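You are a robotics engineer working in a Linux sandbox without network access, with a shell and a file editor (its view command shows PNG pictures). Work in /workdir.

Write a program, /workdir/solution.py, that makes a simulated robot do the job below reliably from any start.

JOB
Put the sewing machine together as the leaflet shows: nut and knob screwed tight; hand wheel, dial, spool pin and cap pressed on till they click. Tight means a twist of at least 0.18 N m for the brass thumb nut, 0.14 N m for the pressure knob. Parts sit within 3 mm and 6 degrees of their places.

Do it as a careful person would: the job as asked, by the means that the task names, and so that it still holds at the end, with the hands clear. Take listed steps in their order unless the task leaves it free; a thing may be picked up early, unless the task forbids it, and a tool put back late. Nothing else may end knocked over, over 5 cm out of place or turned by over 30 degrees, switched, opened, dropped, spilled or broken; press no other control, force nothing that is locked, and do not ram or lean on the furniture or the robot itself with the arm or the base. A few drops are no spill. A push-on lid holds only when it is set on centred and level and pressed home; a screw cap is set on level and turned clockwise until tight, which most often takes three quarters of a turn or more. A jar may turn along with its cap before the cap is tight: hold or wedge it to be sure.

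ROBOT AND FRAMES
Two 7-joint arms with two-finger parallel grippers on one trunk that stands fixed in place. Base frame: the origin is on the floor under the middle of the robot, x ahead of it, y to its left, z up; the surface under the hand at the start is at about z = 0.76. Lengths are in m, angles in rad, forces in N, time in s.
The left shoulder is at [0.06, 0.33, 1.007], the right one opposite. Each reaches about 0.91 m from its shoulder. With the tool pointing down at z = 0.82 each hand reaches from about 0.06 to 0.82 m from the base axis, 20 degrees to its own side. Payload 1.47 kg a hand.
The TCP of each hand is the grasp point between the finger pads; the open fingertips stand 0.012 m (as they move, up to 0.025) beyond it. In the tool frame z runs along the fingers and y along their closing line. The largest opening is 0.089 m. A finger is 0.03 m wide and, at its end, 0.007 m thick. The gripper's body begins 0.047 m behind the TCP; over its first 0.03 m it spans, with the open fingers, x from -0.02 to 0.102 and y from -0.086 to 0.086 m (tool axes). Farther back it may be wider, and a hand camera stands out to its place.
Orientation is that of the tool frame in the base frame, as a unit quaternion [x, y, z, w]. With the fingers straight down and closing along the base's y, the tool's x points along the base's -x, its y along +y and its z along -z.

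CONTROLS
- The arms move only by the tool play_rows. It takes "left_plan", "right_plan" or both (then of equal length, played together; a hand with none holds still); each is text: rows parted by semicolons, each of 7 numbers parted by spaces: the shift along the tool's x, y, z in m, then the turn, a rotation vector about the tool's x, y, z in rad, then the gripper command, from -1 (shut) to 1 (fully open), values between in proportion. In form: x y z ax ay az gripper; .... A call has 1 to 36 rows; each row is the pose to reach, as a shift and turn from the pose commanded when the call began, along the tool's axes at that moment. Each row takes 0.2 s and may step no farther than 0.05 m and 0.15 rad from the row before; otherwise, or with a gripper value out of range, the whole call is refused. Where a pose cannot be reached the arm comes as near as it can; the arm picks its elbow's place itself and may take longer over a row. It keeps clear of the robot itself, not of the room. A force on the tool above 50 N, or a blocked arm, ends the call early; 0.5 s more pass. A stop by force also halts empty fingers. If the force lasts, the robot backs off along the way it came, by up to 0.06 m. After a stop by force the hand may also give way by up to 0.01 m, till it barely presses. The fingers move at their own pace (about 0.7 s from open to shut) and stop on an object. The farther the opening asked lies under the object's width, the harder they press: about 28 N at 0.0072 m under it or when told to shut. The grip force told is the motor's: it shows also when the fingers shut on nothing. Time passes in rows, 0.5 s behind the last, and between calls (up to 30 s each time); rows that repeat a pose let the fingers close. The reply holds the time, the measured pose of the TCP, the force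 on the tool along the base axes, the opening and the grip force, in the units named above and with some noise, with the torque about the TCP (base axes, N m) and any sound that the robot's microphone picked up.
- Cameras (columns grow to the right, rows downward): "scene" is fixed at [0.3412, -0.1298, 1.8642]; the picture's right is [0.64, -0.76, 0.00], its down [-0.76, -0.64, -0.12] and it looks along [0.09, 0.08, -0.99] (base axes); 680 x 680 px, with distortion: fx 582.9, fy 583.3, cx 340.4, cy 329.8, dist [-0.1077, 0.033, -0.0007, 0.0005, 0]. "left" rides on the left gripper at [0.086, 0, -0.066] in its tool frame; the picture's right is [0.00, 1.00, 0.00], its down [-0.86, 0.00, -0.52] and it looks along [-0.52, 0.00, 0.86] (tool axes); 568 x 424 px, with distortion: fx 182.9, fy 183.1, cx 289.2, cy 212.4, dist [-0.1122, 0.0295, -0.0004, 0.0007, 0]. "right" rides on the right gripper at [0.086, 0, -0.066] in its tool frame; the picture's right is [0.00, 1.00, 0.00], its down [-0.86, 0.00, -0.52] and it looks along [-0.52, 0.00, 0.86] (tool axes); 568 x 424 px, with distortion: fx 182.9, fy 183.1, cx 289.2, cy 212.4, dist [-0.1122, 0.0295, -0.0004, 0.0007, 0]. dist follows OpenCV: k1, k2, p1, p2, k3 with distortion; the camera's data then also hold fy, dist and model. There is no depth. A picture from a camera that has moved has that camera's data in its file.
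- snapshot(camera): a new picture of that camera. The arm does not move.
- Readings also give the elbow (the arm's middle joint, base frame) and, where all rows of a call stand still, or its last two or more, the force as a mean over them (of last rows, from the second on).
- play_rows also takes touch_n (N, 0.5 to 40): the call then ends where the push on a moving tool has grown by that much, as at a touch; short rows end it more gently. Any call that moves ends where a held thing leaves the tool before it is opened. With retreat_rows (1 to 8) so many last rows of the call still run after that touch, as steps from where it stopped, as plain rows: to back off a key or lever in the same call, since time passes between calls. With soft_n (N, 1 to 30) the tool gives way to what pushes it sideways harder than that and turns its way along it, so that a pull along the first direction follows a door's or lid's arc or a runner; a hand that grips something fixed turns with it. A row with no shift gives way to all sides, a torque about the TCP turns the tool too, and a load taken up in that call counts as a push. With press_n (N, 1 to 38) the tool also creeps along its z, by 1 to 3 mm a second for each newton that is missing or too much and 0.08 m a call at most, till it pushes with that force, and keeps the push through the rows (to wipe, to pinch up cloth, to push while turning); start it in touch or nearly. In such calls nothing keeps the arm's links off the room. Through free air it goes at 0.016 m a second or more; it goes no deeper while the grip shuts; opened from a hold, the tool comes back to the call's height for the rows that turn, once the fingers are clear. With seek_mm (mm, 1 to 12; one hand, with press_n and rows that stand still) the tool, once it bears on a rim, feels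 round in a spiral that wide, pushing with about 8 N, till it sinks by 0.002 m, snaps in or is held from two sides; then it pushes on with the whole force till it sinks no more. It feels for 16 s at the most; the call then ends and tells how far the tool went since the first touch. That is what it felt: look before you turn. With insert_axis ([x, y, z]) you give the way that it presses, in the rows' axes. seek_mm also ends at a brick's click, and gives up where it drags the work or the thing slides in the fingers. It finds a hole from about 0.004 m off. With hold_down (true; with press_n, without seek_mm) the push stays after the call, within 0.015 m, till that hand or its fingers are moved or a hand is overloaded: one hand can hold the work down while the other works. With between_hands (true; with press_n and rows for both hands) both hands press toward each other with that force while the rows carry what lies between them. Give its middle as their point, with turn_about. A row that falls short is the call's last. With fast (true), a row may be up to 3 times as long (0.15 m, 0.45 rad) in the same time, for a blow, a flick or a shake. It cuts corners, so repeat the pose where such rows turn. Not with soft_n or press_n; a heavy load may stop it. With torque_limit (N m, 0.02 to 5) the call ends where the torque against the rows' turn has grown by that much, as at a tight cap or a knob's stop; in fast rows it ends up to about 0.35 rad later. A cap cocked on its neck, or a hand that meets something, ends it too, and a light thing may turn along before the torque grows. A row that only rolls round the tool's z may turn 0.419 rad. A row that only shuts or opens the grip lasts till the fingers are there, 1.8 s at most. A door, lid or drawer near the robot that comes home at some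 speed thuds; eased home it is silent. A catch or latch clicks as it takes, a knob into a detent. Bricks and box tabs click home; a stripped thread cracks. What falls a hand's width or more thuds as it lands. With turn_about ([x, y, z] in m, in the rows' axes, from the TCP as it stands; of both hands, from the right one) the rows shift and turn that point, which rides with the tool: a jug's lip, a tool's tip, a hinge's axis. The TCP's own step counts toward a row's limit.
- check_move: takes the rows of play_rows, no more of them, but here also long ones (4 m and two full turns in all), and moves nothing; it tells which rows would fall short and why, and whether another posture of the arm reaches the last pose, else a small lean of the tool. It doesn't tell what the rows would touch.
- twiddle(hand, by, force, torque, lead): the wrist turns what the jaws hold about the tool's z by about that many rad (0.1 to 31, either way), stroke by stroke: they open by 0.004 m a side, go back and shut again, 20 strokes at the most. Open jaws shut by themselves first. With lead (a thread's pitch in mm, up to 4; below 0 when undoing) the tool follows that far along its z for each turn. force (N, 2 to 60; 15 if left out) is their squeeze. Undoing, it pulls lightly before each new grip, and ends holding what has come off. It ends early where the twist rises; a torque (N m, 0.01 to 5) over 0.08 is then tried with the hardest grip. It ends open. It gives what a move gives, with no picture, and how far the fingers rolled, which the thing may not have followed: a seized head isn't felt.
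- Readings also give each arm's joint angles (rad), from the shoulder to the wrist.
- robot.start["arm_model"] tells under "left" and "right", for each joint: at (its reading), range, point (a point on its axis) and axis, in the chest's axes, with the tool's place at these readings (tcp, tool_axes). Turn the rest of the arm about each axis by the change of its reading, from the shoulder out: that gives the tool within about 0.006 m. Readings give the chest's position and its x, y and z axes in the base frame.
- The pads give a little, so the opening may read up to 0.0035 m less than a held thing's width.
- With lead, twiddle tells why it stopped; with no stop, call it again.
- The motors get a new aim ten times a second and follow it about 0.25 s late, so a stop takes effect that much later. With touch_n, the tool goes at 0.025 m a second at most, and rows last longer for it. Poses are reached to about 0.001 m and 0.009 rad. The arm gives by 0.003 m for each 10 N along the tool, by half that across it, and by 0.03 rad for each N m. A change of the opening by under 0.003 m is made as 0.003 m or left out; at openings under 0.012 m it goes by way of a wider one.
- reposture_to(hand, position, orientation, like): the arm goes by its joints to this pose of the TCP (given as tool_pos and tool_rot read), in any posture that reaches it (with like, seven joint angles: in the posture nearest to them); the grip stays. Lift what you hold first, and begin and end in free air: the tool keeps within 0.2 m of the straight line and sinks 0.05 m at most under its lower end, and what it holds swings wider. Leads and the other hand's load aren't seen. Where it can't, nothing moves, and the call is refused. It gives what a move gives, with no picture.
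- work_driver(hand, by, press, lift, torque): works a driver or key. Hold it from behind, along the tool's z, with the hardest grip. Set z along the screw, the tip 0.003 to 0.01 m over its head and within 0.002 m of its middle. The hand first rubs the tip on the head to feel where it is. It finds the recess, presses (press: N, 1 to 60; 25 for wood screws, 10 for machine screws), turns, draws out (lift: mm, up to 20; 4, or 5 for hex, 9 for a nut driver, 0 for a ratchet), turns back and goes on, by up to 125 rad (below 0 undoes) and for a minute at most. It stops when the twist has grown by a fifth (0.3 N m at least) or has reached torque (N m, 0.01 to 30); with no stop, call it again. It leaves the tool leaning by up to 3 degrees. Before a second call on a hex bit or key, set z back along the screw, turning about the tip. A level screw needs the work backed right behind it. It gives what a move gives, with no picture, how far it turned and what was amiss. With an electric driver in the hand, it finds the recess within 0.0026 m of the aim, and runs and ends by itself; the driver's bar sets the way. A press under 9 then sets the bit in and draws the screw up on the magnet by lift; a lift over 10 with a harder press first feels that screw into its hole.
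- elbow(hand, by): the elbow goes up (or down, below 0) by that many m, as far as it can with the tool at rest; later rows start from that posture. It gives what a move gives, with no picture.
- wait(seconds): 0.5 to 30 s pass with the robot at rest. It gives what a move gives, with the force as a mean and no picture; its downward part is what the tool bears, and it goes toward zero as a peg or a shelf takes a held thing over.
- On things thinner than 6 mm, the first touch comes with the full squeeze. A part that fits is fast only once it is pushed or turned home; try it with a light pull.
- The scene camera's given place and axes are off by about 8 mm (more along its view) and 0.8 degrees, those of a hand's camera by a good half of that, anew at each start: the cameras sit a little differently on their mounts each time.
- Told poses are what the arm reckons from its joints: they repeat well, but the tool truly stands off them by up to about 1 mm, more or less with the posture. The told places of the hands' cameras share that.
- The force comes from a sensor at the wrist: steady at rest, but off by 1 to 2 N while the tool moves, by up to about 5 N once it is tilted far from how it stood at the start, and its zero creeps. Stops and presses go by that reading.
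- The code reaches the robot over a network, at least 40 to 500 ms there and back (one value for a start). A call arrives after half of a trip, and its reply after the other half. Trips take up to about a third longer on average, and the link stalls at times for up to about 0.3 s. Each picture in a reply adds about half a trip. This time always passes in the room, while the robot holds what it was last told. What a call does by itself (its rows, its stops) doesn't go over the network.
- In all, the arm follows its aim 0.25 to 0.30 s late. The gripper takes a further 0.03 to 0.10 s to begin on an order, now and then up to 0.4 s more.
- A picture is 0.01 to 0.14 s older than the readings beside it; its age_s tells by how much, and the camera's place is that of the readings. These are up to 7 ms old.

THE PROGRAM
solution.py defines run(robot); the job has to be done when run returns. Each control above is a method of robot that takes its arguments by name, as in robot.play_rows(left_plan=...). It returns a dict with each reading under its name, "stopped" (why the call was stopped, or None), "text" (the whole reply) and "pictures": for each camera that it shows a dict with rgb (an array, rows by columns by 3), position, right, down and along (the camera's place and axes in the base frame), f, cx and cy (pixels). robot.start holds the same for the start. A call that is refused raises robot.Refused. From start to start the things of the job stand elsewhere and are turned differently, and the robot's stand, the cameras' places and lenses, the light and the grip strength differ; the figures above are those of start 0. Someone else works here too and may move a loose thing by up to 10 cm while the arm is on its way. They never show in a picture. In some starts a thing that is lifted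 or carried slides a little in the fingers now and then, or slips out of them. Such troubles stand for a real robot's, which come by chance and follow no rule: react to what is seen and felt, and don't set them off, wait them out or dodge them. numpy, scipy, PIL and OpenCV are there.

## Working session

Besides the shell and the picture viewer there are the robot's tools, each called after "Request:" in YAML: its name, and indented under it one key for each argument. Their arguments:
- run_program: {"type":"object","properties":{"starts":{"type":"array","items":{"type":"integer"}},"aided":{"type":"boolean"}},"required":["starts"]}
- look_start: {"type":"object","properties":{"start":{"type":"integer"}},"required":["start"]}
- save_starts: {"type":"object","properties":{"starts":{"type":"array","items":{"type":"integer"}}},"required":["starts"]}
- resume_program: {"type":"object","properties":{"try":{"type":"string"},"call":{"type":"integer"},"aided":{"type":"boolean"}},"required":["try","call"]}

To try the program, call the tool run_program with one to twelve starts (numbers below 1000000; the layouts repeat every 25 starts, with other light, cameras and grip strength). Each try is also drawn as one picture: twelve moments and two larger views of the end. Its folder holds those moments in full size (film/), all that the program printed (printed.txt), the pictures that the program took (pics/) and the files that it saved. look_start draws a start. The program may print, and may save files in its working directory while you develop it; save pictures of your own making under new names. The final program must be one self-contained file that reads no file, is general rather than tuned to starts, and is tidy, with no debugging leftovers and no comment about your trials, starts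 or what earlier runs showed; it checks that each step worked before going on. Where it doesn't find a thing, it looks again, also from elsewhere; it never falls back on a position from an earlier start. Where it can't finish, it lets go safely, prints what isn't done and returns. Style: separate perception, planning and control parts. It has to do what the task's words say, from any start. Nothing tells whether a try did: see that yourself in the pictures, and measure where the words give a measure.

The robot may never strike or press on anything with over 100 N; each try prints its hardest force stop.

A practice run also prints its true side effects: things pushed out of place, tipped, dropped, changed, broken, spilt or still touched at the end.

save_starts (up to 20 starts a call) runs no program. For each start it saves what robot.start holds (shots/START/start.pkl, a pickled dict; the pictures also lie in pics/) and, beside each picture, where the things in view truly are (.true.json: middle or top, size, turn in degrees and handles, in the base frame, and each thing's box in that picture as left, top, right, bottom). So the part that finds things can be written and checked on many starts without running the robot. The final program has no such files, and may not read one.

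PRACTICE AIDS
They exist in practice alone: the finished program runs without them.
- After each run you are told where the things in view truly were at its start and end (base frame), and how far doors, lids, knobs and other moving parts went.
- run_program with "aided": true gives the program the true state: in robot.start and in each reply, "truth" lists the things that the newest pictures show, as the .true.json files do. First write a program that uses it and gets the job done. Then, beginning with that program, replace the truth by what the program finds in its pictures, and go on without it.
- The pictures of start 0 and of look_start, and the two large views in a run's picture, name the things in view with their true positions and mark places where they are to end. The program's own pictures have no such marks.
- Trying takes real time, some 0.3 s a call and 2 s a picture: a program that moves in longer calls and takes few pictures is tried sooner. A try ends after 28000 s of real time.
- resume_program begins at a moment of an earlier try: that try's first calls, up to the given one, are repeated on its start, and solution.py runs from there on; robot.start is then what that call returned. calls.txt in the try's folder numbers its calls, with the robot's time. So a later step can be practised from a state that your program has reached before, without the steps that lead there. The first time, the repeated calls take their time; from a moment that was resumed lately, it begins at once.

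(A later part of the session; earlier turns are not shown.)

```bash
cd /workdir/dev; cat p0_head.py p1_kit.py
```

```text
"""Assembles the toy sewing machine of the leaflet with two arms.

Layout of this file:
  1. geometry    frames, and the shapes of the parts, the kit's board and the hand
  2. perception  fits those shapes to the edges and colours in the pictures
  3. planning    kinematics, clearance, and the choice of hand, grasp and path
  4. control     guarded moves, gripping and feeling parts into place
  5. the job     the leaflet's steps in their order, each checked before the next

Lengths are in metres, except in the shape tables, which are in millimetres.
"""
import functools
import math

import cv2
import numpy as np
from scipy import ndimage
from scipy.spatial.transform import Rotation

MM = 0.001
DEG = math.pi / 180
X, Y, Z = np.eye(3)
HANDS = ("left", "right")


# =============================================================================
# 1. Geometry
# =============================================================================

def unit(v):
    v = np.asarray(v, float)
    return v / (np.linalg.norm(v, axis=-1, keepdims=True) + 1e-12)


def turn(vector):
    """Rotation matrix of a rotation vector."""
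    return cv2.Rodrigues(np.asarray(vector, float))[0]


def turn_vector(matrix):
    return Rotation.from_matrix(matrix).as_rotvec()


def turn_between(a, b):
    """The shortest rotation that takes direction a to direction b."""
    a, b = unit(a), unit(b)
    axis = np.cross(a, b)
    if np.linalg.norm(axis) < 1e-6:
        axis = np.cross(a, Y if abs(a[1]) < 0.9 else X)
    return turn(unit(axis) * angle_between(a, b))


def angle_between(a, b):
    return math.acos(np.clip(unit(a) @ unit(b), -1, 1))


def frame(position=(0, 0, 0), axes=None):
    pose = np.eye(4)
    pose[:3, 3] = position
    if axes is not None:
        pose[:3, :3] = axes
    return pose


def frame_mm(position, axis=Z):
    return frame(np.asarray(position, float) * MM, turn_between(Z, axis))


def inverse(pose):
    return frame(-pose[:3, :3].T @ pose[:3, 3], pose[:3, :3].T)


def carry(pose, points):
    return points @ pose[:3, :3].T + pose[:3, 3]


def shifted(pose, shift):
    return frame(pose[:3, 3] + shift, pose[:3, :3])


def nudged(pose, step):
    """The pose after a shift and a turn about its own origin, both along the outer axes."""
    return frame(pose[:3, 3] + step[:3], turn(step[3:]) @ pose[:3, :3])


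def difference(pose, origin):
    """The step that nudges origin onto pose."""
    return np.r_[pose[:3, 3] - origin[:3, 3], turn_vector(pose[:3, :3] @ origin[:3, :3].T)]


def nearest_rotation(matrix):
    left, _, right = np.linalg.svd(matrix)
    return left @ right


def between(a, b, share):
    return nudged(a, share * difference(b, a))


def grid(*ranges):
    return np.stack(np.meshgrid(*ranges, indexing="ij"), -1).reshape(-1, len(ranges))


def heading(angle):
    return np.array([math.cos(angle), math.sin(angle), 0.0])


class Solids:
    """A set of boxes and cylinders (round about their own z), for sight lines and clearance."""

    def __init__(self, poses=(), halves=(), rounds=()):
        self.poses = np.reshape(poses, (-1, 4, 4))
        self.halves = np.reshape(halves, (-1, 3))
        self.rounds = np.array(rounds, bool)

    def __add__(self, other):
        return Solids(np.r_[self.poses, other.poses], np.r_[self.halves, other.halves],
                      np.r_[self.rounds, other.rounds])

    def at(self, pose):
        return Solids(pose @ self.poses, self.halves, self.rounds)

    def subset(self, keep):
        return Solids(self.poses[keep], self.halves[keep], self.rounds[keep])

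    def local(self, points):
        return (points[None] - self.poses[:, None, :3, 3]) @ self.poses[:, :3, :3]

    def distances(self, points):
        """Signed distance from each solid (rows) to each point (columns)."""
        p = np.abs(self.local(points))
        p[self.rounds, :, 0] = np.hypot(p[self.rounds, :, 0], p[self.rounds, :, 1])
        p[self.rounds, :, 1] = -1.0
        p -= self.halves[:, None]
        inside = np.minimum(np.maximum(np.maximum(p[..., 0], p[..., 1]), p[..., 2]), 0)
        np.maximum(p, 0, out=p)
        return np.sqrt(np.einsum("kni,kni->kn", p, p)) + inside

    def clearance(self, points):
        return self.distances(points).min(0, initial=1.0)

    def near(self, point, radius):
        return self.subset(self.distances(point[None])[:, 0] < radius)

    def hide(self, points, eye):
        """Which of the points can't be seen from the eye."""
        if not len(self.poses) or not len(points):
            return np.zeros(len(points), bool)
        start = self.local(points)
        ray = self.local(eye[None]) - start + 1e-12
        half = self.halves[:, None] - 0.3 * MM
        a, b = (-half - start) / ray, (half - start) / ray
        enter, leave = np.minimum(a, b).max(-1), np.maximum(a, b).min(-1)
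        o, d = start[self.rounds, :, :2], ray[self.rounds, :, :2]
        dd, od = (d * d).sum(-1), (o * d).sum(-1)
        square = od * od - dd * ((o * o).sum(-1) - half[self.rounds, :, 0] ** 2)
        root = np.sign(square) * np.sqrt(np.abs(square))
        enter[self.rounds] = np.maximum(enter[self.rounds], (-od - root) / dd)
        leave[self.rounds] = np.minimum(leave[self.rounds], (-od + root) / dd)
        return ((enter < leave) & (leave > 0) & (enter < 1)).any(0)


class Shape:
    """A rigid thing in its own frame: edge samples, coloured skin samples and solids.

    An edge sample has a point, a tangent, the normals of the two faces that meet there, the
    radius to which it is rounded, a side (+1 or -1 on the outline of a rod, else 0), a length
    and a weight.  The building methods take millimetres.
    """

    def __init__(self, spacing=2.0):
        self.spacing = spacing
        self.edges = np.zeros((0, 16))
        self.skin = np.zeros((0, 6))
        self.paints = np.zeros(0, object)
        self.solids = Solids()

    def _edge(self, at, points, tangent, n1, n2, length, bevel=0.0, side=0, weight=1.0):
        rows = np.zeros((len(points), 16))
        rows[:, :3] = carry(at, points * MM)
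        for column, direction in ((3, tangent), (6, n1), (9, n2)):
            rows[:, column:column + 3] = unit(direction) @ at[:3, :3].T
        rows[:, 12:] = bevel * MM, side, length / len(points) * MM, weight
        self.edges = np.r_[self.edges, rows]

    def _skin(self, at, points, normal, paint):
        if paint:
            normals = np.broadcast_to(unit(normal) @ at[:3, :3].T, points.shape)
            self.skin = np.r_[self.skin, np.c_[carry(at, points * MM), normals]]
            self.paints = np.r_[self.paints, [paint] * len(points)]

    def _between(self, a, b, spacing=None):
        a, b = np.asarray(a, float), np.asarray(b, float)
        count = max(1, round(np.linalg.norm(b - a) / (spacing or self.spacing) + 0.013))
        return a + np.multiply.outer((np.arange(count) + 0.5) / count, b - a)

    def _around(self, radius, start=0.0, end=2 * math.pi, spacing=None):
        spacing = min(spacing or self.spacing, 0.5 * radius + 0.1) / (radius + 0.1)
        angles = self._between(start, end, spacing)
        return np.c_[np.cos(angles), np.sin(angles), 0 * angles]

    def line(self, a, b, n1=Z, n2=None, bevel=0.0, weight=1.0):
        along = np.subtract(b, a)
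        self._edge(np.eye(4), self._between(a, b), along, n1, n1 if n2 is None else n2,
                   np.linalg.norm(along), bevel, weight=weight)
        return self

    def circle(self, centre, radius, axis=Z, n1=(0, 1), n2=(0, 1), bevel=0.0, weight=1.0,
               arc=(0.0, 2 * math.pi)):
        """A round edge; its faces' normals are given as (outward, along the axis)."""
        out = self._around(radius, *arc)
        self._edge(frame_mm(centre, axis), out * radius, np.cross(Z, out),
                   n1[0] * out + n1[1] * Z, n2[0] * out + n2[1] * Z,
                   radius * (arc[1] - arc[0]), bevel, weight=weight)
        return self

    def rectangle(self, x, y, z, weight=1.0):
        """The outline of a level patch that faces up."""
        corners = [(x[0], y[0], z), (x[1], y[0], z), (x[1], y[1], z), (x[0], y[1], z)]
        for a, b in zip(corners, corners[1:] + corners[:1]):
            self.line(a, b, weight=weight)
        return self

    def spot(self, centre, radius, axis=Z, paint="hole", weight=1.0):
        """The mouth of a hole, or a round mark."""
        points = self._around(0.4 * radius, spacing=3.0) * 0.4 * radius
        self._skin(frame_mm(centre, axis), points, Z, paint)
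        return self.circle(centre, radius, axis, weight=weight)

    def box(self, x, y, z, shrink=0.0):
        low, high = np.array([x, y, z], float).T * MM
        half = (high - low) / 2 - shrink * MM
        self.solids += Solids(frame((low + high) / 2), half, [False])
        return self

    def cylinder(self, centre, radius, z, axis=Z):
        pose = frame_mm(centre, axis) @ frame_mm((0, 0, (z[0] + z[1]) / 2))
        self.solids += Solids(pose, np.array([radius, radius, (z[1] - z[0]) / 2]) * MM, [True])
        return self

    def lathe(self, profile, centre=(0, 0, 0), axis=Z):
        """A round body.  The profile runs up its outside, in rows of (radius, height, weight of
        the edge there, paint of the face that follows)."""
        at = frame_mm(centre, axis)
        knots = np.array([row[:2] for row in profile], float)
        normals = unit(np.diff(knots, axis=0)[:, ::-1] * [1, -1])
        for i, (radius, height, weight, paint) in enumerate(profile):
            if weight:
                self.circle(carry(at, Z * height * MM) / MM, radius, axis, normals[max(i - 1, 0)],
                            normals[min(i, len(normals) - 1)], weight=weight)
            if i == len(normals):
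                break
            (next_radius, next_height), normal = knots[i + 1], normals[i]
            if normal[0] > 0.99:
                self.cylinder(centre, min(radius, next_radius), (height, next_height), axis)
                if next_height - height >= 2.5:
                    for side in (-1, 1):
                        self._edge(at, self._between(Z * height, Z * next_height), Z, X, X,
                                   next_height - height, (radius + next_radius) / 2, side)
            for r, z in self._between(knots[i], knots[i + 1], 2 * self.spacing):
                out = self._around(r, spacing=2 * self.spacing)
                self._skin(at, out * r + Z * z, normal[0] * out + normal[1] * Z, paint)
        return self

    def block(self, x, y, z, paint=None, corner=0.0, bevel=0.0, weights=(1.0, 1.0, 1.0),
              solid=True):
        """A block with upright corners rounded by corner and level edges rounded by bevel.
        The weights are those of its bottom, upright and top edges."""
        centres = [(x[1] - corner, y[1] - corner), (x[0] + corner, y[1] - corner),
                   (x[0] + corner, y[0] + corner), (x[1] - corner, y[0] + corner)]
        for i, centre in enumerate(centres):
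            before, out = heading(i * math.pi / 2), heading((i + 1) * math.pi / 2)
            a, b = np.r_[centre, 0] + corner * out, np.r_[centres[(i + 1) % 4], 0] + corner * out
            for height, up, weight in ((z[0], -1, weights[0]), (z[1], 1, weights[2])):
                if weight:
                    self.line(a + Z * height, b + Z * height, out, up * Z, bevel, weight)
                    if corner > 2.5:
                        self.circle((*centre, height), corner, Z, (1, 0), (0, up), bevel, weight,
                                    (i * math.pi / 2, (i + 1) * math.pi / 2))
            if weights[1]:
                tip = a + corner * before
                self.line(tip + Z * (z[0] + bevel), tip + Z * (z[1] - bevel), before, out, corner,
                          weights[1])
            for height in self._between(z[0] + bevel, z[1] - bevel, 2 * self.spacing):
                self._skin(np.eye(4), self._between(a, b, 2 * self.spacing) + Z * height, out, paint)
        inset = 0.3 * corner + bevel
        for along in self._between(x[0] + inset, x[1] - inset, 2 * self.spacing):
            row = self._between((along, y[0] + inset, 0), (along, y[1] - inset, 0), 2 * self.spacing)
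            self._skin(np.eye(4), row + Z * z[1], Z, paint)
            self._skin(np.eye(4), row + Z * z[0], -Z, paint)
        return self.box(x, y, z, 0.3 * bevel) if solid and corner <= bevel else (
            self._rounded_solid(x, y, z, corner, bevel) if solid else self)

    def _rounded_solid(self, x, y, z, corner, bevel):
        cut = 0.6 * corner
        self.box((x[0] + cut, x[1] - cut), y, z, 0.3 * bevel)
        return self.box(x, (y[0] + cut, y[1] - cut), z, 0.3 * bevel)

    def patch(self, x, y, z, paint, spacing=6.0):
        """Repaints a level patch, seen from above; with no paint, it just wipes it."""
        sx, sy, _, _, _, up = self.skin.T
        keep = ~((sx > x[0] * MM) & (sx < x[1] * MM) & (sy > y[0] * MM) & (sy < y[1] * MM) & (up > 0.9))
        self.skin, self.paints = self.skin[keep], self.paints[keep]
        self._skin(np.eye(4), grid(self._between(*x, spacing), self._between(*y, spacing), [z]), Z, paint)
        return self

    def joined(self, other, pose):
        """This shape and another, which has that pose in its frame, as one."""
        both = Shape(self.spacing)
        edges, skin = other.edges.copy(), other.skin.copy()
        for rows, directions in ((edges, (3, 6, 9)), (skin, (3,))):
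            rows[:, :3] = carry(pose, rows[:, :3])
            for column in directions:
                rows[:, column:column + 3] = rows[:, column:column + 3] @ pose[:3, :3].T
        both.edges, both.skin = np.r_[self.edges, edges], np.r_[self.skin, skin]
        both.paints, both.solids = np.r_[self.paints, other.paints], self.solids + other.solids.at(pose)
        return both

    def hull(self):
        """Points spread over the whole surface."""
        return np.r_[self.edges[self.edges[:, 13] == 0, :3], self.skin[:, :3]]

    def outline(self, eye):
        """Edge points as seen from the eye, and their weights (zero where they face away)."""
        point, tangent, n1, n2 = (self.edges[:, i:i + 3] for i in (0, 3, 6, 9))
        bevel, side, _, weight = self.edges[:, 12:].T
        mitre = (n1 + n2) / (1 + dot(n1, n2))[:, None]
        core = point - (bevel * (side == 0))[:, None] * mitre
        sight = eye - core
        sight -= dot(sight, tangent)[:, None] * tangent
        lean = np.minimum(bevel / (np.linalg.norm(sight, axis=1) + 1e-9), 1)
        sight = unit(sight)
        facing = (dot(n1, sight) > lean + 0.03) * 1 + (dot(n2, sight) > lean + 0.03)
        across = np.cross(tangent, sight)
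        across *= np.where(side == 0, np.sign(dot(across, mitre)), side)[:, None]
        grazing = across * np.sqrt(1 - lean ** 2)[:, None] + sight * lean[:, None]
        rim = (side != 0) | (facing == 1)
        normal = np.where(rim[:, None], grazing, unit(mitre))
        shown = rim | ((facing == 2) & (bevel < 1.1 * MM))
        return core + bevel[:, None] * normal, weight * shown


def dot(a, b):
    return np.einsum("...i,...i->...", a, b)



# The kit's frame lies on the board under the middle of the bed.  A part's frame lies in the face
# on which it is seated, and the part goes home along its own -z.

TABLE_HEIGHT = 0.76
BOARD_THICKNESS = 9 * MM
BED_HEIGHT = 40 * MM


def board_shape():
    """The table, and the board with its rim and the racks that the parts come on."""
    s = Shape(8.0).box((-215, 700), (-900, 900), (-60, -9)).box((-170, 170), (-340, 340), (-30, 0))
    s.patch((-160, 160), (-330, 330), 0, "wood", 40).patch((-80, 170), (-150, 150), 0, None)
    for side in (-1, 1):
        s.box(sorted((165 * side, 170 * side)), (-340, 340), (-9, 3))
        s.box((-170, 170), sorted((335 * side, 340 * side)), (-9, 3))
        s.box((-142, -108), (45 * side - 3, 45 * side + 7), (0, 8))
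        s.box((96 + 30 * side, 104 + 30 * side), (174, 216), (0, 8))
    s.box((-144, -126), (186, 214), (0, 4)).box((80, 142), (-236, -213), (0, 10))
    s.box((98, 122), (268, 292), (0, 112)).box((98, 122), (-297, -273), (0, 12.6))
    return s.box((103, 163), (29, 49), (0, 76)).cylinder((-125, -200, 0), 8, (0, 8))


def bed_shape():
    s = Shape(3.0).block((-65.1, 65.1), (-135.2, 135.2), (10, 40), "cream", 14.6, 0, (0, 0, 1), False)
    well = (54.9, 115.1)
    s.box((-65, 65), (-127, well[0]), (0, 40)).box((-57, 57), (-135, 0), (0, 40))
    s.box((-60, 60), (well[1], 135), (0, 40)).box((-48, 32), well, (0, 18.4))
    s.box((-65, -54.5), (0, 125), (0, 40)).box((38.5, 65), (0, 125), (0, 40))
    s.box((-56, -48), well, (0, 36)).box((32, 40), well, (0, 36))
    s.patch((-57, 41), (52, 118), 40, None).patch((-46, 30), (57, 113), 18.4, "hole")
    s.rectangle((-54.5, 38.5), well, 40).rectangle((-48, 32), well, 18.4, 0.3)
    for x in (-48, 32):
        s.line((x, well[0], 36), (x, well[1], 36), weight=0.5)
    s.circle((-26, 85, 23), 19.15).circle((-26, 85, 23), 16.55).cylinder((-26, 85, 0), 19.15, (18, 23))
    for y in (77, 93):
        s.cylinder((14, y, 0), 2.1, (18, 26))
    s.box((-15, 39), (-114, -56), (40, 49.7))
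    s.rectangle((-15, 39), (-114, -56), 49.7, 0.3).rectangle((-12, 36), (-111, -59), 49.7, 0.3)
    return s.lathe([(3.95, 52, 0, None), (3.95, 179.5, 1, None), (0, 179.5, 0, None)], (12, -85, 0))


def case_shape():
    return Shape(1.5).lathe([(0, 0, 0, "black"), (14.6, 0, 0.5, None), (15.9, 1.4, 0.5, "black"),
                             (15.9, 9, 1, "black"), (11.05, 9, 0.5, None), (11.05, 2, 0, "black"),
                             (0, 2, 0, None)])


def dog_shape():
    s = Shape(1.5).block((-10, 10), (-13.9, 13.9), (0, 12.9), "brass", 1.5, 0.5)
    for y in (-13, 0, 13):
        s.patch((-9.5, 9.5), (y - 1.8, y + 1.8), 15, None).box((-9, 9), (y - 0.9, y + 0.9), (12, 15))
        s.line((-9, y, 14.5), (9, y, 14.5), weight=0.3)
    for y in (-8, 8):
        s.patch((-3.3, 3.3), (y - 3.3, y + 3.3), 12.9, None)
    for y, (z, up) in ((y, end) for y in (-8, 8) for end in ((12.9, Z), (0, -Z))):
        s.spot((0, y, z), 2.76, up)
    return s


def bobbin_shape():
    s = Shape(1.5).lathe([(3.4, 0, 0, "steel"), (10.1, 0, 1, None), (10.1, 0.8, 0, None),
                          (9.3, 0.8, 0, "pink"), (9.3, 11.2, 0, None), (10.1, 11.2, 0, None),
                          (10.1, 12, 1, "steel"), (3.4, 12, 0, None)])
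    return s.spot((0, 0, 12), 2.95).spot((0, 0, 0), 2.95, -Z)


def plate_shape():
    s = Shape(3.0).block((-45.8, 45.8), (-29.3, 29.3), (0, 4.2), "steel", 0.5, 0.5)
    s.block((-35, 5), (-22, -14), (4.2, 16.8), "steel", 1, 1, (0.5, 1, 1))
    for y in (-12.5, 0, 12.5):
        s.patch((11, 33), (y - 2, y + 2), 4.2, None).rectangle((12, 32.3), (y - 1.44, y + 1.44), 4.2)
    return s.spot((6, 0, 4.2), 2.0)


def arm_shape():
    s = Shape(3.0).block((-22.2, 22.2), (-24, 156), (76.4, 115.5), "teal", 4.8, 4.8, (0, 0, 1))
    for side in (-1, 1):
        s.line((22.2 * side, 36, 76.4), (22.2 * side, 148.4, 76.4), side * X, -Z, 1.5)
    s.block((-22.2, 22.2), (-24, 24), (0, 112), "teal", 4.8, 0, (0.3, 1, 0))
    s.block((-28.6, 28.6), (148.4, 192.3), (43, 120.6), "teal", 6.6, 6.6)
    s.patch((-11, 11), (15, 113), 115.5, None)
    s.rectangle((-9.9, 9.9), (16.6, 111.6), 115.5).rectangle((-3.1, 3.1), (16.6, 111.6), 115.5)
    s.spot((0, 0, 115.5), 4.63).spot((-14.3, 170.3, 120.6), 3.75).circle((-14.3, 170.3, 120.6), 5.95)
    s.spot((-22.2, 104.8, 94.5), 3.42, -X).spot((0, -24, 90), 4.4, -Y)
    s.lathe([(2.7, 120.6, 0, None), (2.7, 131.6, 1, None), (0, 131.6, 0, None)], (15.6, 170.2, 0))
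    s.lathe([(2.6, 115.5, 0, None), (2.6, 121.3, 0, None), (1, 123.3, 1, None)], (0, 128.1, 0))
    return s.box((-20, 20), (158, 182), (2, 43))


def cover_shape():
    s = Shape(3.0).block((-19.1, 19.1), (-22.1, 142.1), (0, 10), "cream", 8.3)
    s.patch((-8, 8), (90, 106), 10, None)
    for y, radius in ((0, 4.6), (52, 3.17), (128, 3.5)):
        s.patch((-radius, radius), (y - radius, y + radius), 10, None).spot((0, y, 10), radius)
    s.spot((0, 0, 0), 4.6, -Z).spot((0, 128, 0), 3.5, -Z)
    return s.lathe([(6.9, 10, 0, None), (6.9, 12.9, 1, "steel"), (2.48, 12.9, 0, "steel"),
                    (2.48, 25.2, 0, None), (1.2, 27.2, 1, None), (0, 27.2, 0, None)], (0, 98, 0))


def knob_shape():
    return Shape(1.5).lathe([(0, 0, 0, "black"), (11.8, 0, 0.5, None), (12.5, 0.7, 0.5, "black"),
                             (12.5, 12.5, 1, "black"), (10.9, 16.3, 1, "black"), (0, 16.3, 0, None)])


def nut_shape():
    s = Shape(1.5).lathe([(4.6, 0, 0, "brass"), (9, 0, 0.5, "brass"), (9, 4.6, 0, "brass"),
                          (13.5, 4.6, 1, "brass"), (13.5, 13.35, 0, None), (12.85, 14, 1, "brass"),
                          (4.6, 14, 0, None)])
    return s.spot((0, 0, 14), 4.1).spot((0, 0, 0), 4.1, -Z)


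def bar_shape():
    return Shape(1.5).lathe([(0, -108, 0, None), (0.8, -108, 0, None), (0.8, -85, 0, None),
                             (3, -85, 0, "steel"), (3, 0, 0, None), (7, 0, 1, "steel"),
                             (7, 15, 1, None), (5, 17, 1, "steel"), (0, 17, 0, None)])


def pin_shape():
    return Shape(1.5).lathe([(0, -9, 0, None), (1.5, -9, 0.5, None), (2.8, -7, 0, "steel"),
                             (2.8, 0, 0, None), (8, 0, 1, None), (8, 3.5, 1, "steel"),
                             (3.05, 3.5, 0, "steel"), (3.05, 46, 0, None), (2.1, 48, 0, "steel"),
                             (2.1, 55, 0, None), (1, 56.5, 1, None), (0, 56.5, 0, None)])


def dial_shape():
    return Shape(1.5).lathe([(0, -10.5, 0, None), (1.5, -10.5, 1, None), (3, -8.5, 0, "steel"),
                             (3, 0, 0, "red"), (13.9, 0, 1, "red"), (13.9, 17.3, 0, None),
                             (12.9, 19.3, 1, "red"), (0, 19.3, 0, None)])


def wheel_shape():
    s = Shape(2.0).lathe([(0, -13, 0, None), (2, -13, 1, None), (3.7, -11, 0, "steel"),
                          (3.7, 0, 0, "cream"), (32.9, 0, 1, "cream"), (36, 3, 1, "steel"),
                          (36, 15.1, 1, "cream"), (32.9, 18.1, 1, "cream"), (0, 18.1, 0, None)])
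    return s.circle((0, 0, 18.1), 27.8, weight=0.5)


def felt_shape():
    s = Shape(1.5).lathe([(4.2, 0, 0, "green"), (13.9, 0, 1, "green"), (13.9, 4, 1, "green"),
                          (4.2, 4, 0, None)])
    return s.spot((0, 0, 4), 3.6, paint=None).spot((0, 0, 0), 3.6, -Z, None)


def reel_shape():
    s = Shape(1.5).lathe([(4, 0, 0, None), (12.4, 0, 1, None), (12.4, 2, 0, "pink"),
                          (12.4, 38, 0, None), (12.4, 40, 1, None), (4, 40, 0, None)])
    for z, up in ((40, Z), (0, -Z)):
        s.spot((0, 0, z), 3.5, up).circle((0, 0, z), 11, up, weight=0.5)
    return s


def cap_shape():
    s = Shape(1.5).lathe([(3, 0, 0, "white"), (12.05, 0, 1, "white"), (12.05, 8.6, 1, "white"),
                          (10.1, 12, 1, "white"), (0, 12, 0, None)])
    return s.spot((0, 0, 0), 2.4, -Z)


class Grip:
    """Two facing patches by which a part can be held.  In the grip's frame the fingers close
    along y, and the patches span x by z."""

    def __init__(self, width, z, x=(0, 0), y=0.0, spin=0.0):
        self.width = width * MM
        self.frame = frame((0, y * MM, 0), turn(Z * spin))
        spans = [np.linspace(a, b, min(max(round(2 * (b - a)), 1), 40)) for a, b in (x, z)]
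        self.patch = grid(spans[0], [0], spans[1]) * MM


class Part:
    """A piece of the machine: how it looks and is held, where it comes and where it belongs.

    spins: in how many turns about its z it is the same; flips: either end may be up.
    rack: its pose in the kit as packed, if it has one; seat: its pose on its carrier.
    depth: how far it slides to go home; fixing: None, "click", or the twist that it needs.
    """

    def __init__(self, name, shape, grips, carrier, seat, depth, rack=None, spins=24, flips=False,
                 fixing=None, balance=None):
        self.name, self.shape, self.grips = name, shape, grips
        self.carrier, self.seat, self.depth, self.rack = carrier, seat, depth * MM, rack
        self.fixing, self.flips, self.round = fixing, flips, spins > 2
        self.hull = shape.hull()
        self.middle = (self.hull.min(0) + self.hull.max(0)) / 2
        self.radius = np.linalg.norm(self.hull - self.middle, axis=1).max()
        self.balance = self.middle if balance is None else np.array(balance) * MM
        self.spins = np.array([frame(axes=turn(Z * 2 * math.pi * i / spins)) for i in range(spins)])
        self.flip = frame(2 * self.middle[2] * Z, turn(Y * math.pi))
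        self.pose = None
        self.fitted = False


def kit_parts():
    """The parts in the order of the leaflet."""
    by_x = math.pi / 2
    bobbin, bobbin_grips = bobbin_shape(), [Grip(20.2, (0, 12))]
    return [
        Part("bobbin case", case_shape(), [Grip(31.8, (1.5, 9))], "bed", frame_mm((-26, 85, 18.4)), 5),
        Part("feed dog", dog_shape(), [Grip(27.8, (1, 12.5), (-8, 8)), Grip(20, (1, 12.5), (-12, 12), 0, by_x)],
             "bed", frame_mm((14, 85, 18.4)), 8, spins=2),
        Part("lower bobbin", bobbin, bobbin_grips, "bed", frame_mm((-26, 85, 20.4)), 7, flips=True),
        Part("needle plate", plate_shape(), [Grip(8, (5, 16), (-34, 4), -18)], "bed",
             frame_mm((-8, 85, 36)), 4, frame_mm((100, 195, 8)), spins=1),
        Part("machine arm", arm_shape(), [Grip(44.4, (82, 111), (30, 140), 0, by_x)], "bed",
             frame_mm((12, -85, 40)), 139.5, frame_mm((133, -85, 0)), spins=1, balance=(0, 79, 80)),
        Part("top cover", cover_shape(), [Grip(38.2, (0, 10), (-10, 130), 0, by_x)], "machine arm",
             frame_mm((0, 0, 115.5)), 24, frame_mm((-125, -58, 8)), spins=1),
        Part("pressure knob", knob_shape(), [Grip(25, (1, 12.5))], "machine arm",
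             frame_mm((15.6, 170.2, 120.6)), 11, fixing=0.14),
        Part("brass thumb nut", nut_shape(), [Grip(27, (4.6, 13.3))], "top cover",
             frame_mm((0, 0, 10)), 14, fixing=0.18),
        Part("needle bar", bar_shape(), [Grip(14, (0, 15))], "machine arm",
             frame_mm((-14.3, 170.3, 120.6)), 108, frame_mm((110, 280, 112.3)), balance=(0, 0, 0)),
        Part("spool pin", pin_shape(), [Grip(6.1, (5, 45))], "top cover", frame_mm((0, 52, 10)), 9,
             frame_mm((110, -285, 13)), fixing="click"),
        Part("tension dial", dial_shape(), [Grip(27.8, (0, 17))], "machine arm",
             frame_mm((-22.2, 104.8, 94.5), -X), 10.5, frame_mm((-125.3, 200, 14), -X), fixing="click"),
        Part("hand wheel", wheel_shape(), [Grip(72, (3, 15))], "machine arm",
             frame_mm((0, -24, 90), -Y), 13, frame_mm((111, -215.4, 36.3), -Y), fixing="click"),
        Part("winder bobbin", bobbin, bobbin_grips, "top cover", frame_mm((0, 98, 12.9)), 14.3, flips=True),
        Part("felt pad", felt_shape(), [Grip(27.8, (0, 4))], "spool pin", frame_mm((0, 0, 3.5)), 53,
             frame_mm((-125, -200, 8)), flips=True),
        Part("cotton reel", reel_shape(), [Grip(24.8, (2, 38))], "spool pin", frame_mm((0, 0, 7.5)), 49,
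             flips=True),
        Part("spool cap", cap_shape(), [Grip(24.1, (0, 8.6))], "spool pin", frame_mm((0, 0, 47.5)), 9,
             fixing="click"),
    ]


LENS = frame((0.0863, 0, -0.0666), turn(-Y * math.asin(0.517)) @ turn(Z * math.pi / 2))
FULL_OPENING = 0.089


def finger_reach(width):
    """How far the fingertips stand beyond the TCP; they swing forward as they shut."""
    return math.sqrt(0.055 ** 2 - (width / 2 - 0.0089) ** 2) - 0.0299


@functools.lru_cache(maxsize=None)
def gripper_boxes(width):
    """The hand at an opening in whole millimetres: boxes in the tool frame, each with the
    margin that is to be kept round it."""
    tip, inner = finger_reach(width * MM) / MM, width / 2
    boxes = []
    for side in (-1, 1):
        for x, y, z, margin in ((15, (0, 7), (-13, 0), 0), (15, (0, 12), (-42, -13), 0),
                                (14, (0, 20), (-58, -42), 1.5), (8, (10, 34), (-70, -50), 3),
                                (8, (25, 50 - 0.2 * inner), (-88, -60), 3)):
            boxes.append(((-x, x), sorted((side * (inner + y[0]), side * (inner + y[1]))),
                          (tip + z[0], tip + z[1]), margin))
    return boxes + [((-22, 37), (-52, 52), (-80, -47), 4), ((-35, 38), (-50, 50), (-200, -80), 5),
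                    ((-57, -30), (-18, 18), (-122, -80), 5), ((38, 80), (-8, 8), (-128, -88), 5),
                    ((74, 116), (-16, 16), (-100, -65), 5)]


@functools.lru_cache(maxsize=None)
def gripper_points(width):
    """Points over the hand's surface, with their margins."""
    points, margins = [], []
    for *spans, margin in gripper_boxes(width):
        ranges = [np.linspace(a, b, math.ceil((b - a) / (5 + 1.5 * margin)) + 1) for a, b in spans]
        block = grid(*ranges)
        points.append(block[((block == block.min(0)) | (block == block.max(0))).any(1)])
        margins.append(np.full(len(points[-1]), margin))
    return np.concatenate(points) * MM, np.concatenate(margins) * MM


@functools.lru_cache(maxsize=None)
def gripper_solids(width):
    """What of a hand stands in its own camera's way."""
    shape = Shape()
    for x, y, z, _ in gripper_boxes(width)[:-2]:
        shape.box(x, y, z, -0.9)
    return shape.solids


class World:
    """What is known of the kit and its parts."""

    def __init__(self):
        self.board, self.bed = board_shape(), bed_shape()
        self.parts = {part.name: part for part in kit_parts()}
        self.kit = None
        self.robot = Solids()

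    def solids(self, *left_out):
        solids = self.robot + self.board.solids.at(self.kit)
        if "bed" not in left_out:
            solids += self.bed.solids.at(self.kit)
        for part in self.parts.values():
            if part.pose is not None and part.name not in left_out:
                solids += part.shape.solids.at(part.pose)
        return solids

    def pose(self, name):
        return self.kit if name == "bed" else self.parts[name].pose

    def goal(self, part):
        return self.pose(part.carrier) @ part.seat
```

```bash
cd /workdir/dev; cat p2_fit.py lib.py fake.py build.sh q_collect.py
```

```text
# =============================================================================
# 2. Perception
# =============================================================================

# Each paint: its hue as log(red/green) and log(blue/green), the spread of both, and the least
# and greatest brightness that it shows, all relative to the bed's cream top.
PAINTS = {
    "cream": (0.0, 0.0, 0.08, 0.12, 0.5, 1.5),
    "white": (0.0, 0.05, 0.08, 0.12, 0.45, 1.8),
    "steel": (0.0, 0.1, 0.12, 0.2, 0.3, 2.0),
    "black": (0.0, 0.1, 0.15, 0.2, 0.0, 0.3),
    "hole": (0.0, 0.05, 0.3, 0.4, 0.0, 0.4),
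    "wood": (0.27, -0.3, 0.1, 0.15, 0.25, 0.75),
    "brass": (0.27, -0.85, 0.12, 0.3, 0.25, 1.2),
    "teal": (-0.8, 0.05, 0.35, 0.15, 0.15, 0.8),
    "green": (-0.9, -0.6, 0.35, 0.25, 0.12, 0.6),
    "pink": (0.95, 0.45, 0.35, 0.25, 0.12, 0.8),
    "red": (1.2, 0.0, 0.35, 0.2, 0.12, 0.7),
}
DIRECTIONS = 8


class Camera:
    """What is learnt about a camera: how it truly sits on its mount, how the frame in which its
    poses are told lies in the common one, and the colour that it gives the bed."""

    def __init__(self):
        self.mount = np.eye(4)
        self.base = np.eye(4)
        self.white = None


class View:
    """One picture with its camera, and the solids that stood in its way."""

    def __init__(self, picture, camera, blockers=Solids()):
        axes = nearest_rotation(np.c_[picture["right"], picture["down"], picture["along"]])
        self.told = frame(picture["position"], axes)
        self.camera = camera
        self.blockers = blockers.at(camera.base @ self.told @ inverse(LENS))
        self.focal = np.array([picture["f"], picture.get("fy", picture["f"])])
        self.centre = np.array([picture["cx"], picture["cy"]])
        self.lens = np.array(picture.get("dist", np.zeros(5)), float)
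        self.rgb = np.asarray(picture["rgb"])

    @property
    def pose(self):
        return self.camera.base @ self.told @ self.camera.mount

    @property
    def eye(self):
        return self.pose[:3, 3]

    def maps(self):
        """The smoothed picture and its slopes along columns and rows."""
        smooth = cv2.GaussianBlur(self.rgb.astype(np.float32), (0, 0), 0.6)
        return smooth, cv2.Scharr(smooth, -1, 1, 0) / 32, cv2.Scharr(smooth, -1, 0, 1) / 32

    @functools.lru_cache(maxsize=8)
    def layers(self):
        """How well each pixel suits an edge of each direction, then each paint (0 to 1)."""
        smooth, slope_x, slope_y = self.maps()
        xx, xy, yy = (dot(a, b) for a, b in ((slope_x, slope_x), (slope_x, slope_y), (slope_y, slope_y)))
        brightness, layers = smooth.mean(-1), []
        for c, s, _ in (heading(math.pi * i / DIRECTIONS).tolist() for i in range(DIRECTIONS)):
            across = np.maximum(c * c * xx + 2 * c * s * xy + s * s * yy, 0)
            layers.append(edge_strength(np.sqrt(across), np.sqrt(np.abs(xx + yy - across)), brightness))
        white = self.camera.white
        if white is None:
            white = np.percentile(smooth[::4, ::4], 97, axis=(0, 1))
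        tone = tones(smooth, white)
        return np.array(layers + [paint_match(tone, paint) for paint in PAINTS], np.float32)

    def project(self, points, pose=None):
        p = carry(inverse(self.pose if pose is None else pose), points)
        depth = np.maximum(p[..., 2], 0.2 * np.linalg.norm(p, axis=-1))
        x, y = p[..., 0] / depth, p[..., 1] / depth
        k1, k2, p1, p2, k3 = self.lens
        r = x * x + y * y
        radial = 1 + r * (k1 + r * (k2 + r * k3))
        return self.centre + self.focal * np.stack([x * radial + 2 * p1 * x * y + p2 * (r + 2 * x * x),
                                                    y * radial + 2 * p2 * x * y + p1 * (r + 2 * y * y)], -1)

    def inside(self, pixels, border=4):
        height, width = self.rgb.shape[:2]
        return ((pixels[..., 0] > border) & (pixels[..., 0] < width - 1 - border)
                & (pixels[..., 1] > border) & (pixels[..., 1] < height - 1 - border))

    def sees(self, points, solids):
        return self.inside(self.project(points)) & ~(solids + self.blockers).hide(points, self.eye)


def tones(rgb, white):
    """Hue (two numbers) and brightness of colours, on a log scale relative to the white."""
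    red, green, blue = np.moveaxis(np.log(rgb / np.float32(white) + np.float32(0.04)), -1, 0)
    return red - green, blue - green, np.maximum(np.maximum(red, green), blue)


def paint_match(tone, paint):
    red, blue, red_spread, blue_spread, darkest, brightest = PAINTS[paint]
    light = tone[2] - np.clip(tone[2], math.log(darkest + 0.04), math.log(brightest + 0.04))
    miss = ((tone[0] - red) / red_spread) ** 2 + ((tone[1] - blue) / blue_spread) ** 2 + (light / 0.15) ** 2
    return 1 / (1 + (miss / 4) ** 2)


def sample(image, pixels, method=cv2.INTER_LINEAR):
    grid = pixels.reshape(len(pixels), -1, 2).astype(np.float32)
    values = cv2.remap(image, grid, None, method, borderMode=cv2.BORDER_REPLICATE)
    return values.reshape(pixels.shape[:-1] + image.shape[2:])


def edge_strength(across, along, brightness):
    """How surely a slope across a line, against that along it, is an edge (0 to 1)."""
    power = np.maximum(across ** 2 - 1.5 * along ** 2, 0)
    return power / (power + (1.6 + 0.022 * brightness) ** 2)


class Trace:
    """The edges of a shape that one view shows, and the picture's edges next to each sample."""

    def __init__(self, shape, pose, view, others, reach=None):
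        self.view = view
        points, weight = shape.outline(carry(inverse(pose), view.eye))
        index = np.flatnonzero(weight > 0)
        self.index = index[view.sees(carry(pose, points[index]), shape.solids.at(pose) + others)]
        self.points = points[self.index]
        self.pixels = view.project(carry(pose, self.points))
        edges = shape.edges[self.index]
        run = view.project(carry(pose, self.points + edges[:, 3:6] * edges[:, 14:15])) - self.pixels
        self.weight = weight[self.index] * np.minimum(np.linalg.norm(run, axis=1), 3.0)
        self.tangent = unit(run)
        self.normal = self.tangent[:, ::-1] * [1, -1]
        if reach and len(self.index):
            self._probe(reach)

    def _probe(self, reach):
        offsets = np.arange(-reach - 0.5, reach + 0.6, 0.5)
        line = self.pixels[:, None] + offsets[:, None] * self.normal[:, None]
        spots = line[:, :, None] + np.array([-0.7, 0.7])[:, None] * self.tangent[:, None, None]
        smooth, slope_x, slope_y = self.view.maps()
        gx, gy = (sample(slope, spots, cv2.INTER_CUBIC).mean(2) for slope in (slope_x, slope_y))
        nx, ny = self.normal.T[:, :, None, None]
        across = np.linalg.norm(gx * nx + gy * ny, axis=-1)
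        along = np.linalg.norm(gx * ny - gy * nx, axis=-1)
        before, here, after = across[:, :-2], across[:, 1:-1], across[:, 2:]
        peak = (here >= before) & (here > after)
        self.offsets = offsets[1:-1] + peak * 0.25 * (before - after) / (before - 2 * here + after - 1e-6)
        dominance = here / (ndimage.maximum_filter1d(across, 11, axis=1)[:, 1:-1] + 1e-6)
        self.strength = (peak * np.minimum(1, 2.5 * dominance) ** 2
                         * edge_strength(across, along, sample(smooth, line).mean(-1))[:, 1:-1])

    def misses(self, pixels, spread):
        """For samples now at these pixels: the way to the likeliest edge, and its support."""
        gap = self.offsets - dot(pixels - self.pixels, self.normal)[:, None]
        support = self.strength * np.exp(-0.5 * (gap / spread) ** 2)
        best = support.argmax(1)[:, None]
        return np.take_along_axis(gap, best, 1)[:, 0], np.take_along_axis(support, best, 1)[:, 0]

    def slopes(self, pose, with_mount=False):
        """Where the samples are, and how far each moves along its normal as the pose (and the
        camera's mount) is nudged."""
        points = carry(pose, self.points)
        moved = self.view.project(points[:, None] + np.r_[np.eye(3), [np.zeros(3)]] * 1e-5)
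        push = dot(moved[:, :3] - moved[:, 3:], self.normal[:, None]) / 1e-5
        slopes = np.c_[push, np.cross(points - pose[:3, 3], push)]
        if with_mount:
            axes = self.view.pose[:3, :3]
            slopes = np.c_[slopes, -push @ axes, -np.cross(points - self.view.eye, push) @ axes]
        return moved[:, 3], slopes


def traces_of(shape, pose, views, others, reach):
    traces = (Trace(shape, pose, view, others, reach) for view in views)
    return [trace for trace in traces if len(trace.index) > 3]


EDGE_NOISE = 0.9


def slack(shift, turn_):
    """How far a pose may stray, in millimetres and degrees, along or about the outer axes."""
    return np.r_[np.broadcast_to(shift, 3) * MM, np.broadcast_to(turn_, 3) * DEG]


MOUNT_SLACK = slack(5, 0.6)


def fit_pose(shape, pose, views, stray, others=Solids(), spreads=(2.5, 1.2, 0.7), prior=None,
             camera=None):
    """The pose near the given one that lays the shape's edges on those of the pictures, straying
    little from the prior.  Where the views' camera is given, its mount is fitted as well."""
    prior = pose if prior is None else prior
    stiffness = 1 / np.square(np.r_[stray, MOUNT_SLACK] if camera else stray)
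    for spread in spreads:
        traces = traces_of(shape, pose, views, others, math.ceil(2.2 * spread + 0.5))
        for narrowing in (1.0, 0.85, 0.7):
            back = difference(prior, pose)
            if camera:
                back = np.r_[back, difference(np.eye(4), camera.mount)]
            matrix, pull = np.diag(stiffness), stiffness * back
            for trace in traces:
                pixels, slopes = trace.slopes(pose, bool(camera))
                gap, support = trace.misses(pixels, spread * narrowing)
                weight = trace.weight * support / EDGE_NOISE ** 2
                matrix += slopes.T @ (slopes * weight[:, None])
                pull += slopes.T @ (weight * gap)
            step = np.linalg.solve(matrix, pull)
            pose = nudged(pose, step[:6])
            if camera:
                camera.mount = camera.mount @ nudged(np.eye(4), step[6:])
    return pose


def visible_skin(shape, pose, view, others, most=80):
    """Some of the skin samples that a view shows, their layers, and the pixels that each stands for."""
    eye = carry(inverse(pose), view.eye)
    sight = eye - shape.skin[:, :3]
    facing = dot(unit(sight), shape.skin[:, 3:])
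    index = np.flatnonzero(facing > 0.2)
    share = min(1, most / max(len(index), 1))
    index = index[np.arange(len(index)) * 0.618 % 1 <= share]
    index = index[view.sees(carry(pose, shape.skin[index, :3]), shape.solids.at(pose) + others)]
    area = facing[index] * (2 * shape.spacing * MM * view.focal[0]) ** 2 / dot(sight[index], sight[index])
    layers = [DIRECTIONS + list(PAINTS).index(paint) for paint in shape.paints[index]]
    return shape.skin[index, :3], np.array(layers, int), area / share


def look_up(view, points, layers):
    """The values of those layers of the view at the points; 0.4, for no news, outside of it."""
    pixels = view.project(points)
    inside = view.inside(pixels, 0)
    pixels = (pixels * inside[..., None] + 0.5).astype(int)
    return np.where(inside, view.layers()[layers, pixels[..., 1], pixels[..., 0]], 0.4)


SKIN_WEIGHT = 0.25


def sweep(shape, pose, shifts, views, others=Solids(), edges=True):
    """The evidence for the shape at the pose with each of the shifts."""
    evidence = np.zeros(len(shifts))
    for view in views:
        points, layers, weights = visible_skin(shape, pose, view, others, 60 if edges else 200)
        weights = weights * SKIN_WEIGHT
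        if edges:
            trace = Trace(shape, pose, view, others)
            keep = slice(None, None, 1 + len(trace.points) // 90)
            angles = np.arctan2(trace.normal[keep, 1], trace.normal[keep, 0])
            points = np.r_[points, trace.points[keep]]
            layers = np.r_[layers, np.round(angles / math.pi * DIRECTIONS).astype(int) % DIRECTIONS]
            weights = np.r_[weights, trace.weight[keep] * keep.step]
        evidence += (look_up(view, carry(pose, points) + shifts[:, None], layers) - 0.4) @ weights
    return evidence


class Match:
    """How well the pictures bear out a shape at a pose."""

    def __init__(self, shape, pose, views, others=Solids()):
        self.pose = pose
        found = length = painted = area = 1e-9
        for trace in traces_of(shape, pose, views, others, 2):
            found += trace.weight @ trace.misses(trace.pixels, 0.7)[1]
            length += trace.weight.sum()
            points, layers, areas = visible_skin(shape, pose, trace.view, others)
            painted += look_up(trace.view, carry(pose, points), layers) @ areas
            area += areas.sum()
        self.length = length
        self.edges, self.paint = found / (length + 1), painted / (area + 1)
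        self.evidence = found - 0.4 * length + SKIN_WEIGHT * (painted - 0.4 * area)


def find_kit(world, views):
    """Where the kit roughly lies, by the colours of the board, the bed and the racked arm."""
    arm = world.parts["machine arm"]
    shape = Shape(10).joined(world.board, np.eye(4)).joined(world.bed, np.eye(4)).joined(arm.shape, arm.rack)
    up = np.flatnonzero(shape.skin[:, 5] > 0.9)
    chosen = np.concatenate([np.random.default_rng(0).choice(up[shape.paints[up] == paint], count)
                             for paint, count in (("cream", 50), ("hole", 15), ("teal", 35), ("wood", 40))])
    points = shape.skin[chosen, :3]
    layers = np.array([DIRECTIONS + list(PAINTS).index(paint) for paint in shape.paints[chosen]])
    centre, yaw = np.array([0.52, 0, TABLE_HEIGHT + BOARD_THICKNESS]), 0.0
    for reach, step, swing, pace in ((0.3, 0.02, 180, 10), (0.03, 0.005, 8, 2)):
        places = centre + grid(np.arange(-reach, reach + MM, step), np.arange(-reach, reach + MM, step), [0])
        yaws = yaw + np.arange(-swing, swing + 1, pace) * DEG
        scores = np.array([sum(look_up(view, places[:, None] + points @ turn(Z * angle).T, layers).mean(1)
                               for view in views) / len(views) for angle in yaws])
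        best = np.unravel_index(scores.argmax(), scores.shape)
        yaw, centre = yaws[best[0]], places[best[1]]
    return frame(centre, turn(Z * yaw)), scores.max()


def measure_white(world, views):
    """The colour that a camera gives the bed's top."""
    top = world.bed.skin[(world.bed.paints == "cream") & (world.bed.skin[:, 5] > 0.9), :3]
    points = carry(world.kit, top)
    colours = [sample(view.maps()[0], view.project(points))[view.sees(points, world.solids())] for view in views]
    return np.percentile(np.concatenate(colours), 70, axis=0)
import sys,pickle,glob,json,time; sys.path.insert(0,'/workdir/dev')
for _f in sorted(glob.glob('/workdir/dev/p[0-9]*.py')): exec(compile(open(_f).read(),_f,'exec'))
from vw import sheet
np.set_printoptions(precision=2,suppress=True,linewidth=170)
def overlay(view,items,c,half,n=360,gain=1.3,others=Solids()):
    c=np.array(c); u=view.project(np.array([c]))[0]; r=half/np.linalg.norm(c-view.eye)*view.focal[0]/max(.6,unit(c-view.eye)@view.pose[:3,2]); s=n/(2*r)
    M=np.array([[s,0,n/2-s*u[0]],[0,s,n/2-s*u[1]]]); im=np.clip(cv2.warpAffine(view.rgb,M,(n,n),flags=cv2.INTER_CUBIC)*gain,0,255).astype(np.uint8)
    for shape,pose in items:
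        t=Trace(shape,pose,view,others,2)
        if len(t.index)<1: continue
        g,sup=t.misses(t.pixels,.7)
        for p,q in zip(t.pixels,sup):
            cv2.circle(im,tuple(np.round((M@np.r_[p,1])*8).astype(int)),7,(0,255,0) if q>.4 else (255,0,0),-1,cv2.LINE_AA,3)
    return im
def mmdeg(d): return np.round(np.r_[d[:3]*1e3,d[3:]/DEG],2)
"""kinematic stand-in for the robot (planning tests only)"""
class Fake:
    class Refused(Exception): pass
    def __init__(s,n):
        s.start=pickle.load(open(f'/workdir/shots/{n}/start.pkl','rb')); s.last=dict(s.start); s.K={h:Kinematics(s.start,h) for h in HANDS}
        s.T={h:frame(s.start[h+'_tool_pos'],Rotation.from_quat(s.start[h+'_tool_rot']).as_matrix()) for h in HANDS}; s.t=0; s.calls=0
        s.things=json.load(open(f'/workdir/shots/{n}/pics/000_scene.true.json'))['things']
        for c in HANDS:
            for t in json.load(open(f'/workdir/shots/{n}/pics/000_{c}.true.json'))['things']:
                if not any(t['centre']==u['centre'] for u in s.things): s.things.append(t)
        T=[t for t in s.things if t['name']=='machine arm'][0]['centre']; s.kit=frame([T[0]-.133,T[1]+.001,.769])
    def play_rows(s,**k):
        h=[h for h in HANDS if h+'_plan' in k][0]; R=np.array([[float(x) for x in r.split()] for r in k[h+'_plan'].split(';')])
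        assert 1<=len(R)<=36
        D=np.diff(np.r_[np.zeros((1,7)),R],axis=0); assert np.linalg.norm(D[:,:3],axis=1).max()<=.05,D; assert np.linalg.norm(D[:,3:6],axis=1).max()<=.15,np.linalg.norm(D[:,3:6],axis=1)
        s.T[h]=s.T[h]@frame(R[-1,:3],turn(R[-1,3:6])); s.t+=.2*len(R)+.5; s.calls+=1
        q,st=s.K[h].solve(s.T[h][None])
        s.last.update({h+'_tool_pos':s.T[h][:3,3].tolist(),h+'_tool_rot':Rotation.from_matrix(s.T[h][:3,:3]).as_quat(),h+'_joint angles':q[0],h+'_grip_width':(R[-1,6]+1)*.0445,'stopped':'touch' if 'touch_n' in k else None,'t':s.t})
        return dict(s.last)
    def snapshot(s,camera):
        p=dict(s.start['pictures'][camera])
        if camera in HANDS: C=s.T[camera]@LENS; p.update(position=C[:3,3],right=C[:3,0],down=C[:3,1],along=C[:3,2])
        return {'pictures':{camera:p}}
#!/bin/bash
cd /workdir/dev; cat p[0-9]*.py "$@" > ../solution.py; python -m py_compile ../solution.py && wc -l ../solution.py


def debug(*a):
    print(*[np.round(x, 2) if isinstance(x, (float, np.ndarray)) else x for x in a], flush=True)
def mmdeg(d): return np.round(np.r_[d[:3]*1e3,d[3:]/DEG],2)
import pickle, time
LOG=[]
_look=Hand.look
def _l(self):
    r=self.robot.snapshot(camera=self.side); v=self._view(r,.2)
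    LOG.append(dict(side=self.side,picture=r['pictures'][self.side],width=self.width,tag=TAG[0],truth=r.get('truth'),aim=self.aim,pose=self.pose))
    print('  pic',len(LOG)-1,TAG[0],self.side,'land',mmdeg(difference(self.pose,self.aim)),'q',np.round(self.joints,1),'t',self.reply['t'],round(time.process_time()))
    return v
Hand.look=_l
TAG=['cal']
def run(robot):
    np.set_printoptions(precision=2,suppress=True,linewidth=170)
    a=Assembler(robot); w=a.world
    try:
        a.find_bed()
        for hand in a.hands[::-1]:
            s=np.sign(hand.kinematics.shoulder[1]); TAG[0]='survey'
            for x,y in((-.15,.08),(-.15,.33),(.13,.36),(.15,.14)):
                a.look_at(hand,carry(w.kit,np.array([x,y*s,.02])),(.22,.26),ignoring=list(w.parts))
            things={}
            for tr in [robot.start.get('truth')]+[d['truth'] for d in LOG]:
                if isinstance(tr,dict): tr=[t for v in tr.values() for t in (v['things'] if isinstance(v,dict) else v if isinstance(v,list) else [])]
                for t in tr or []: things[(t['name'],round(t['centre'][0],2),round(t['centre'][1],2))]=t
            for t in things.values():
                c=np.array(t['centre'])
                if t['name'] in('machine bed','machine arm','needle bar','spool pin','hand wheel','tension dial','felt pad') or ((c[1]-w.kit[1,3]*.5)*s<0): continue
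                if t['name'] in('needle plate','top cover') and t['tilt']<2: continue
                TAG[0]=t['name']+' %.3f %.3f'%(c[0],c[1]); vs=[]
                for k in range(3):
                    v=a.look_at(hand,c+Z*.01,(.125,.15,.18,.22),vs,ignoring=['top cover','needle plate'])
                    if v: vs.append(v)
    finally:
        pickle.dump(dict(log=LOG,kit=w.kit,cams={h.side:vars(h.camera) for h in a.hands},start=robot.start),open('log.pkl','wb'))
        for i in range(3): print('.'*900)
```

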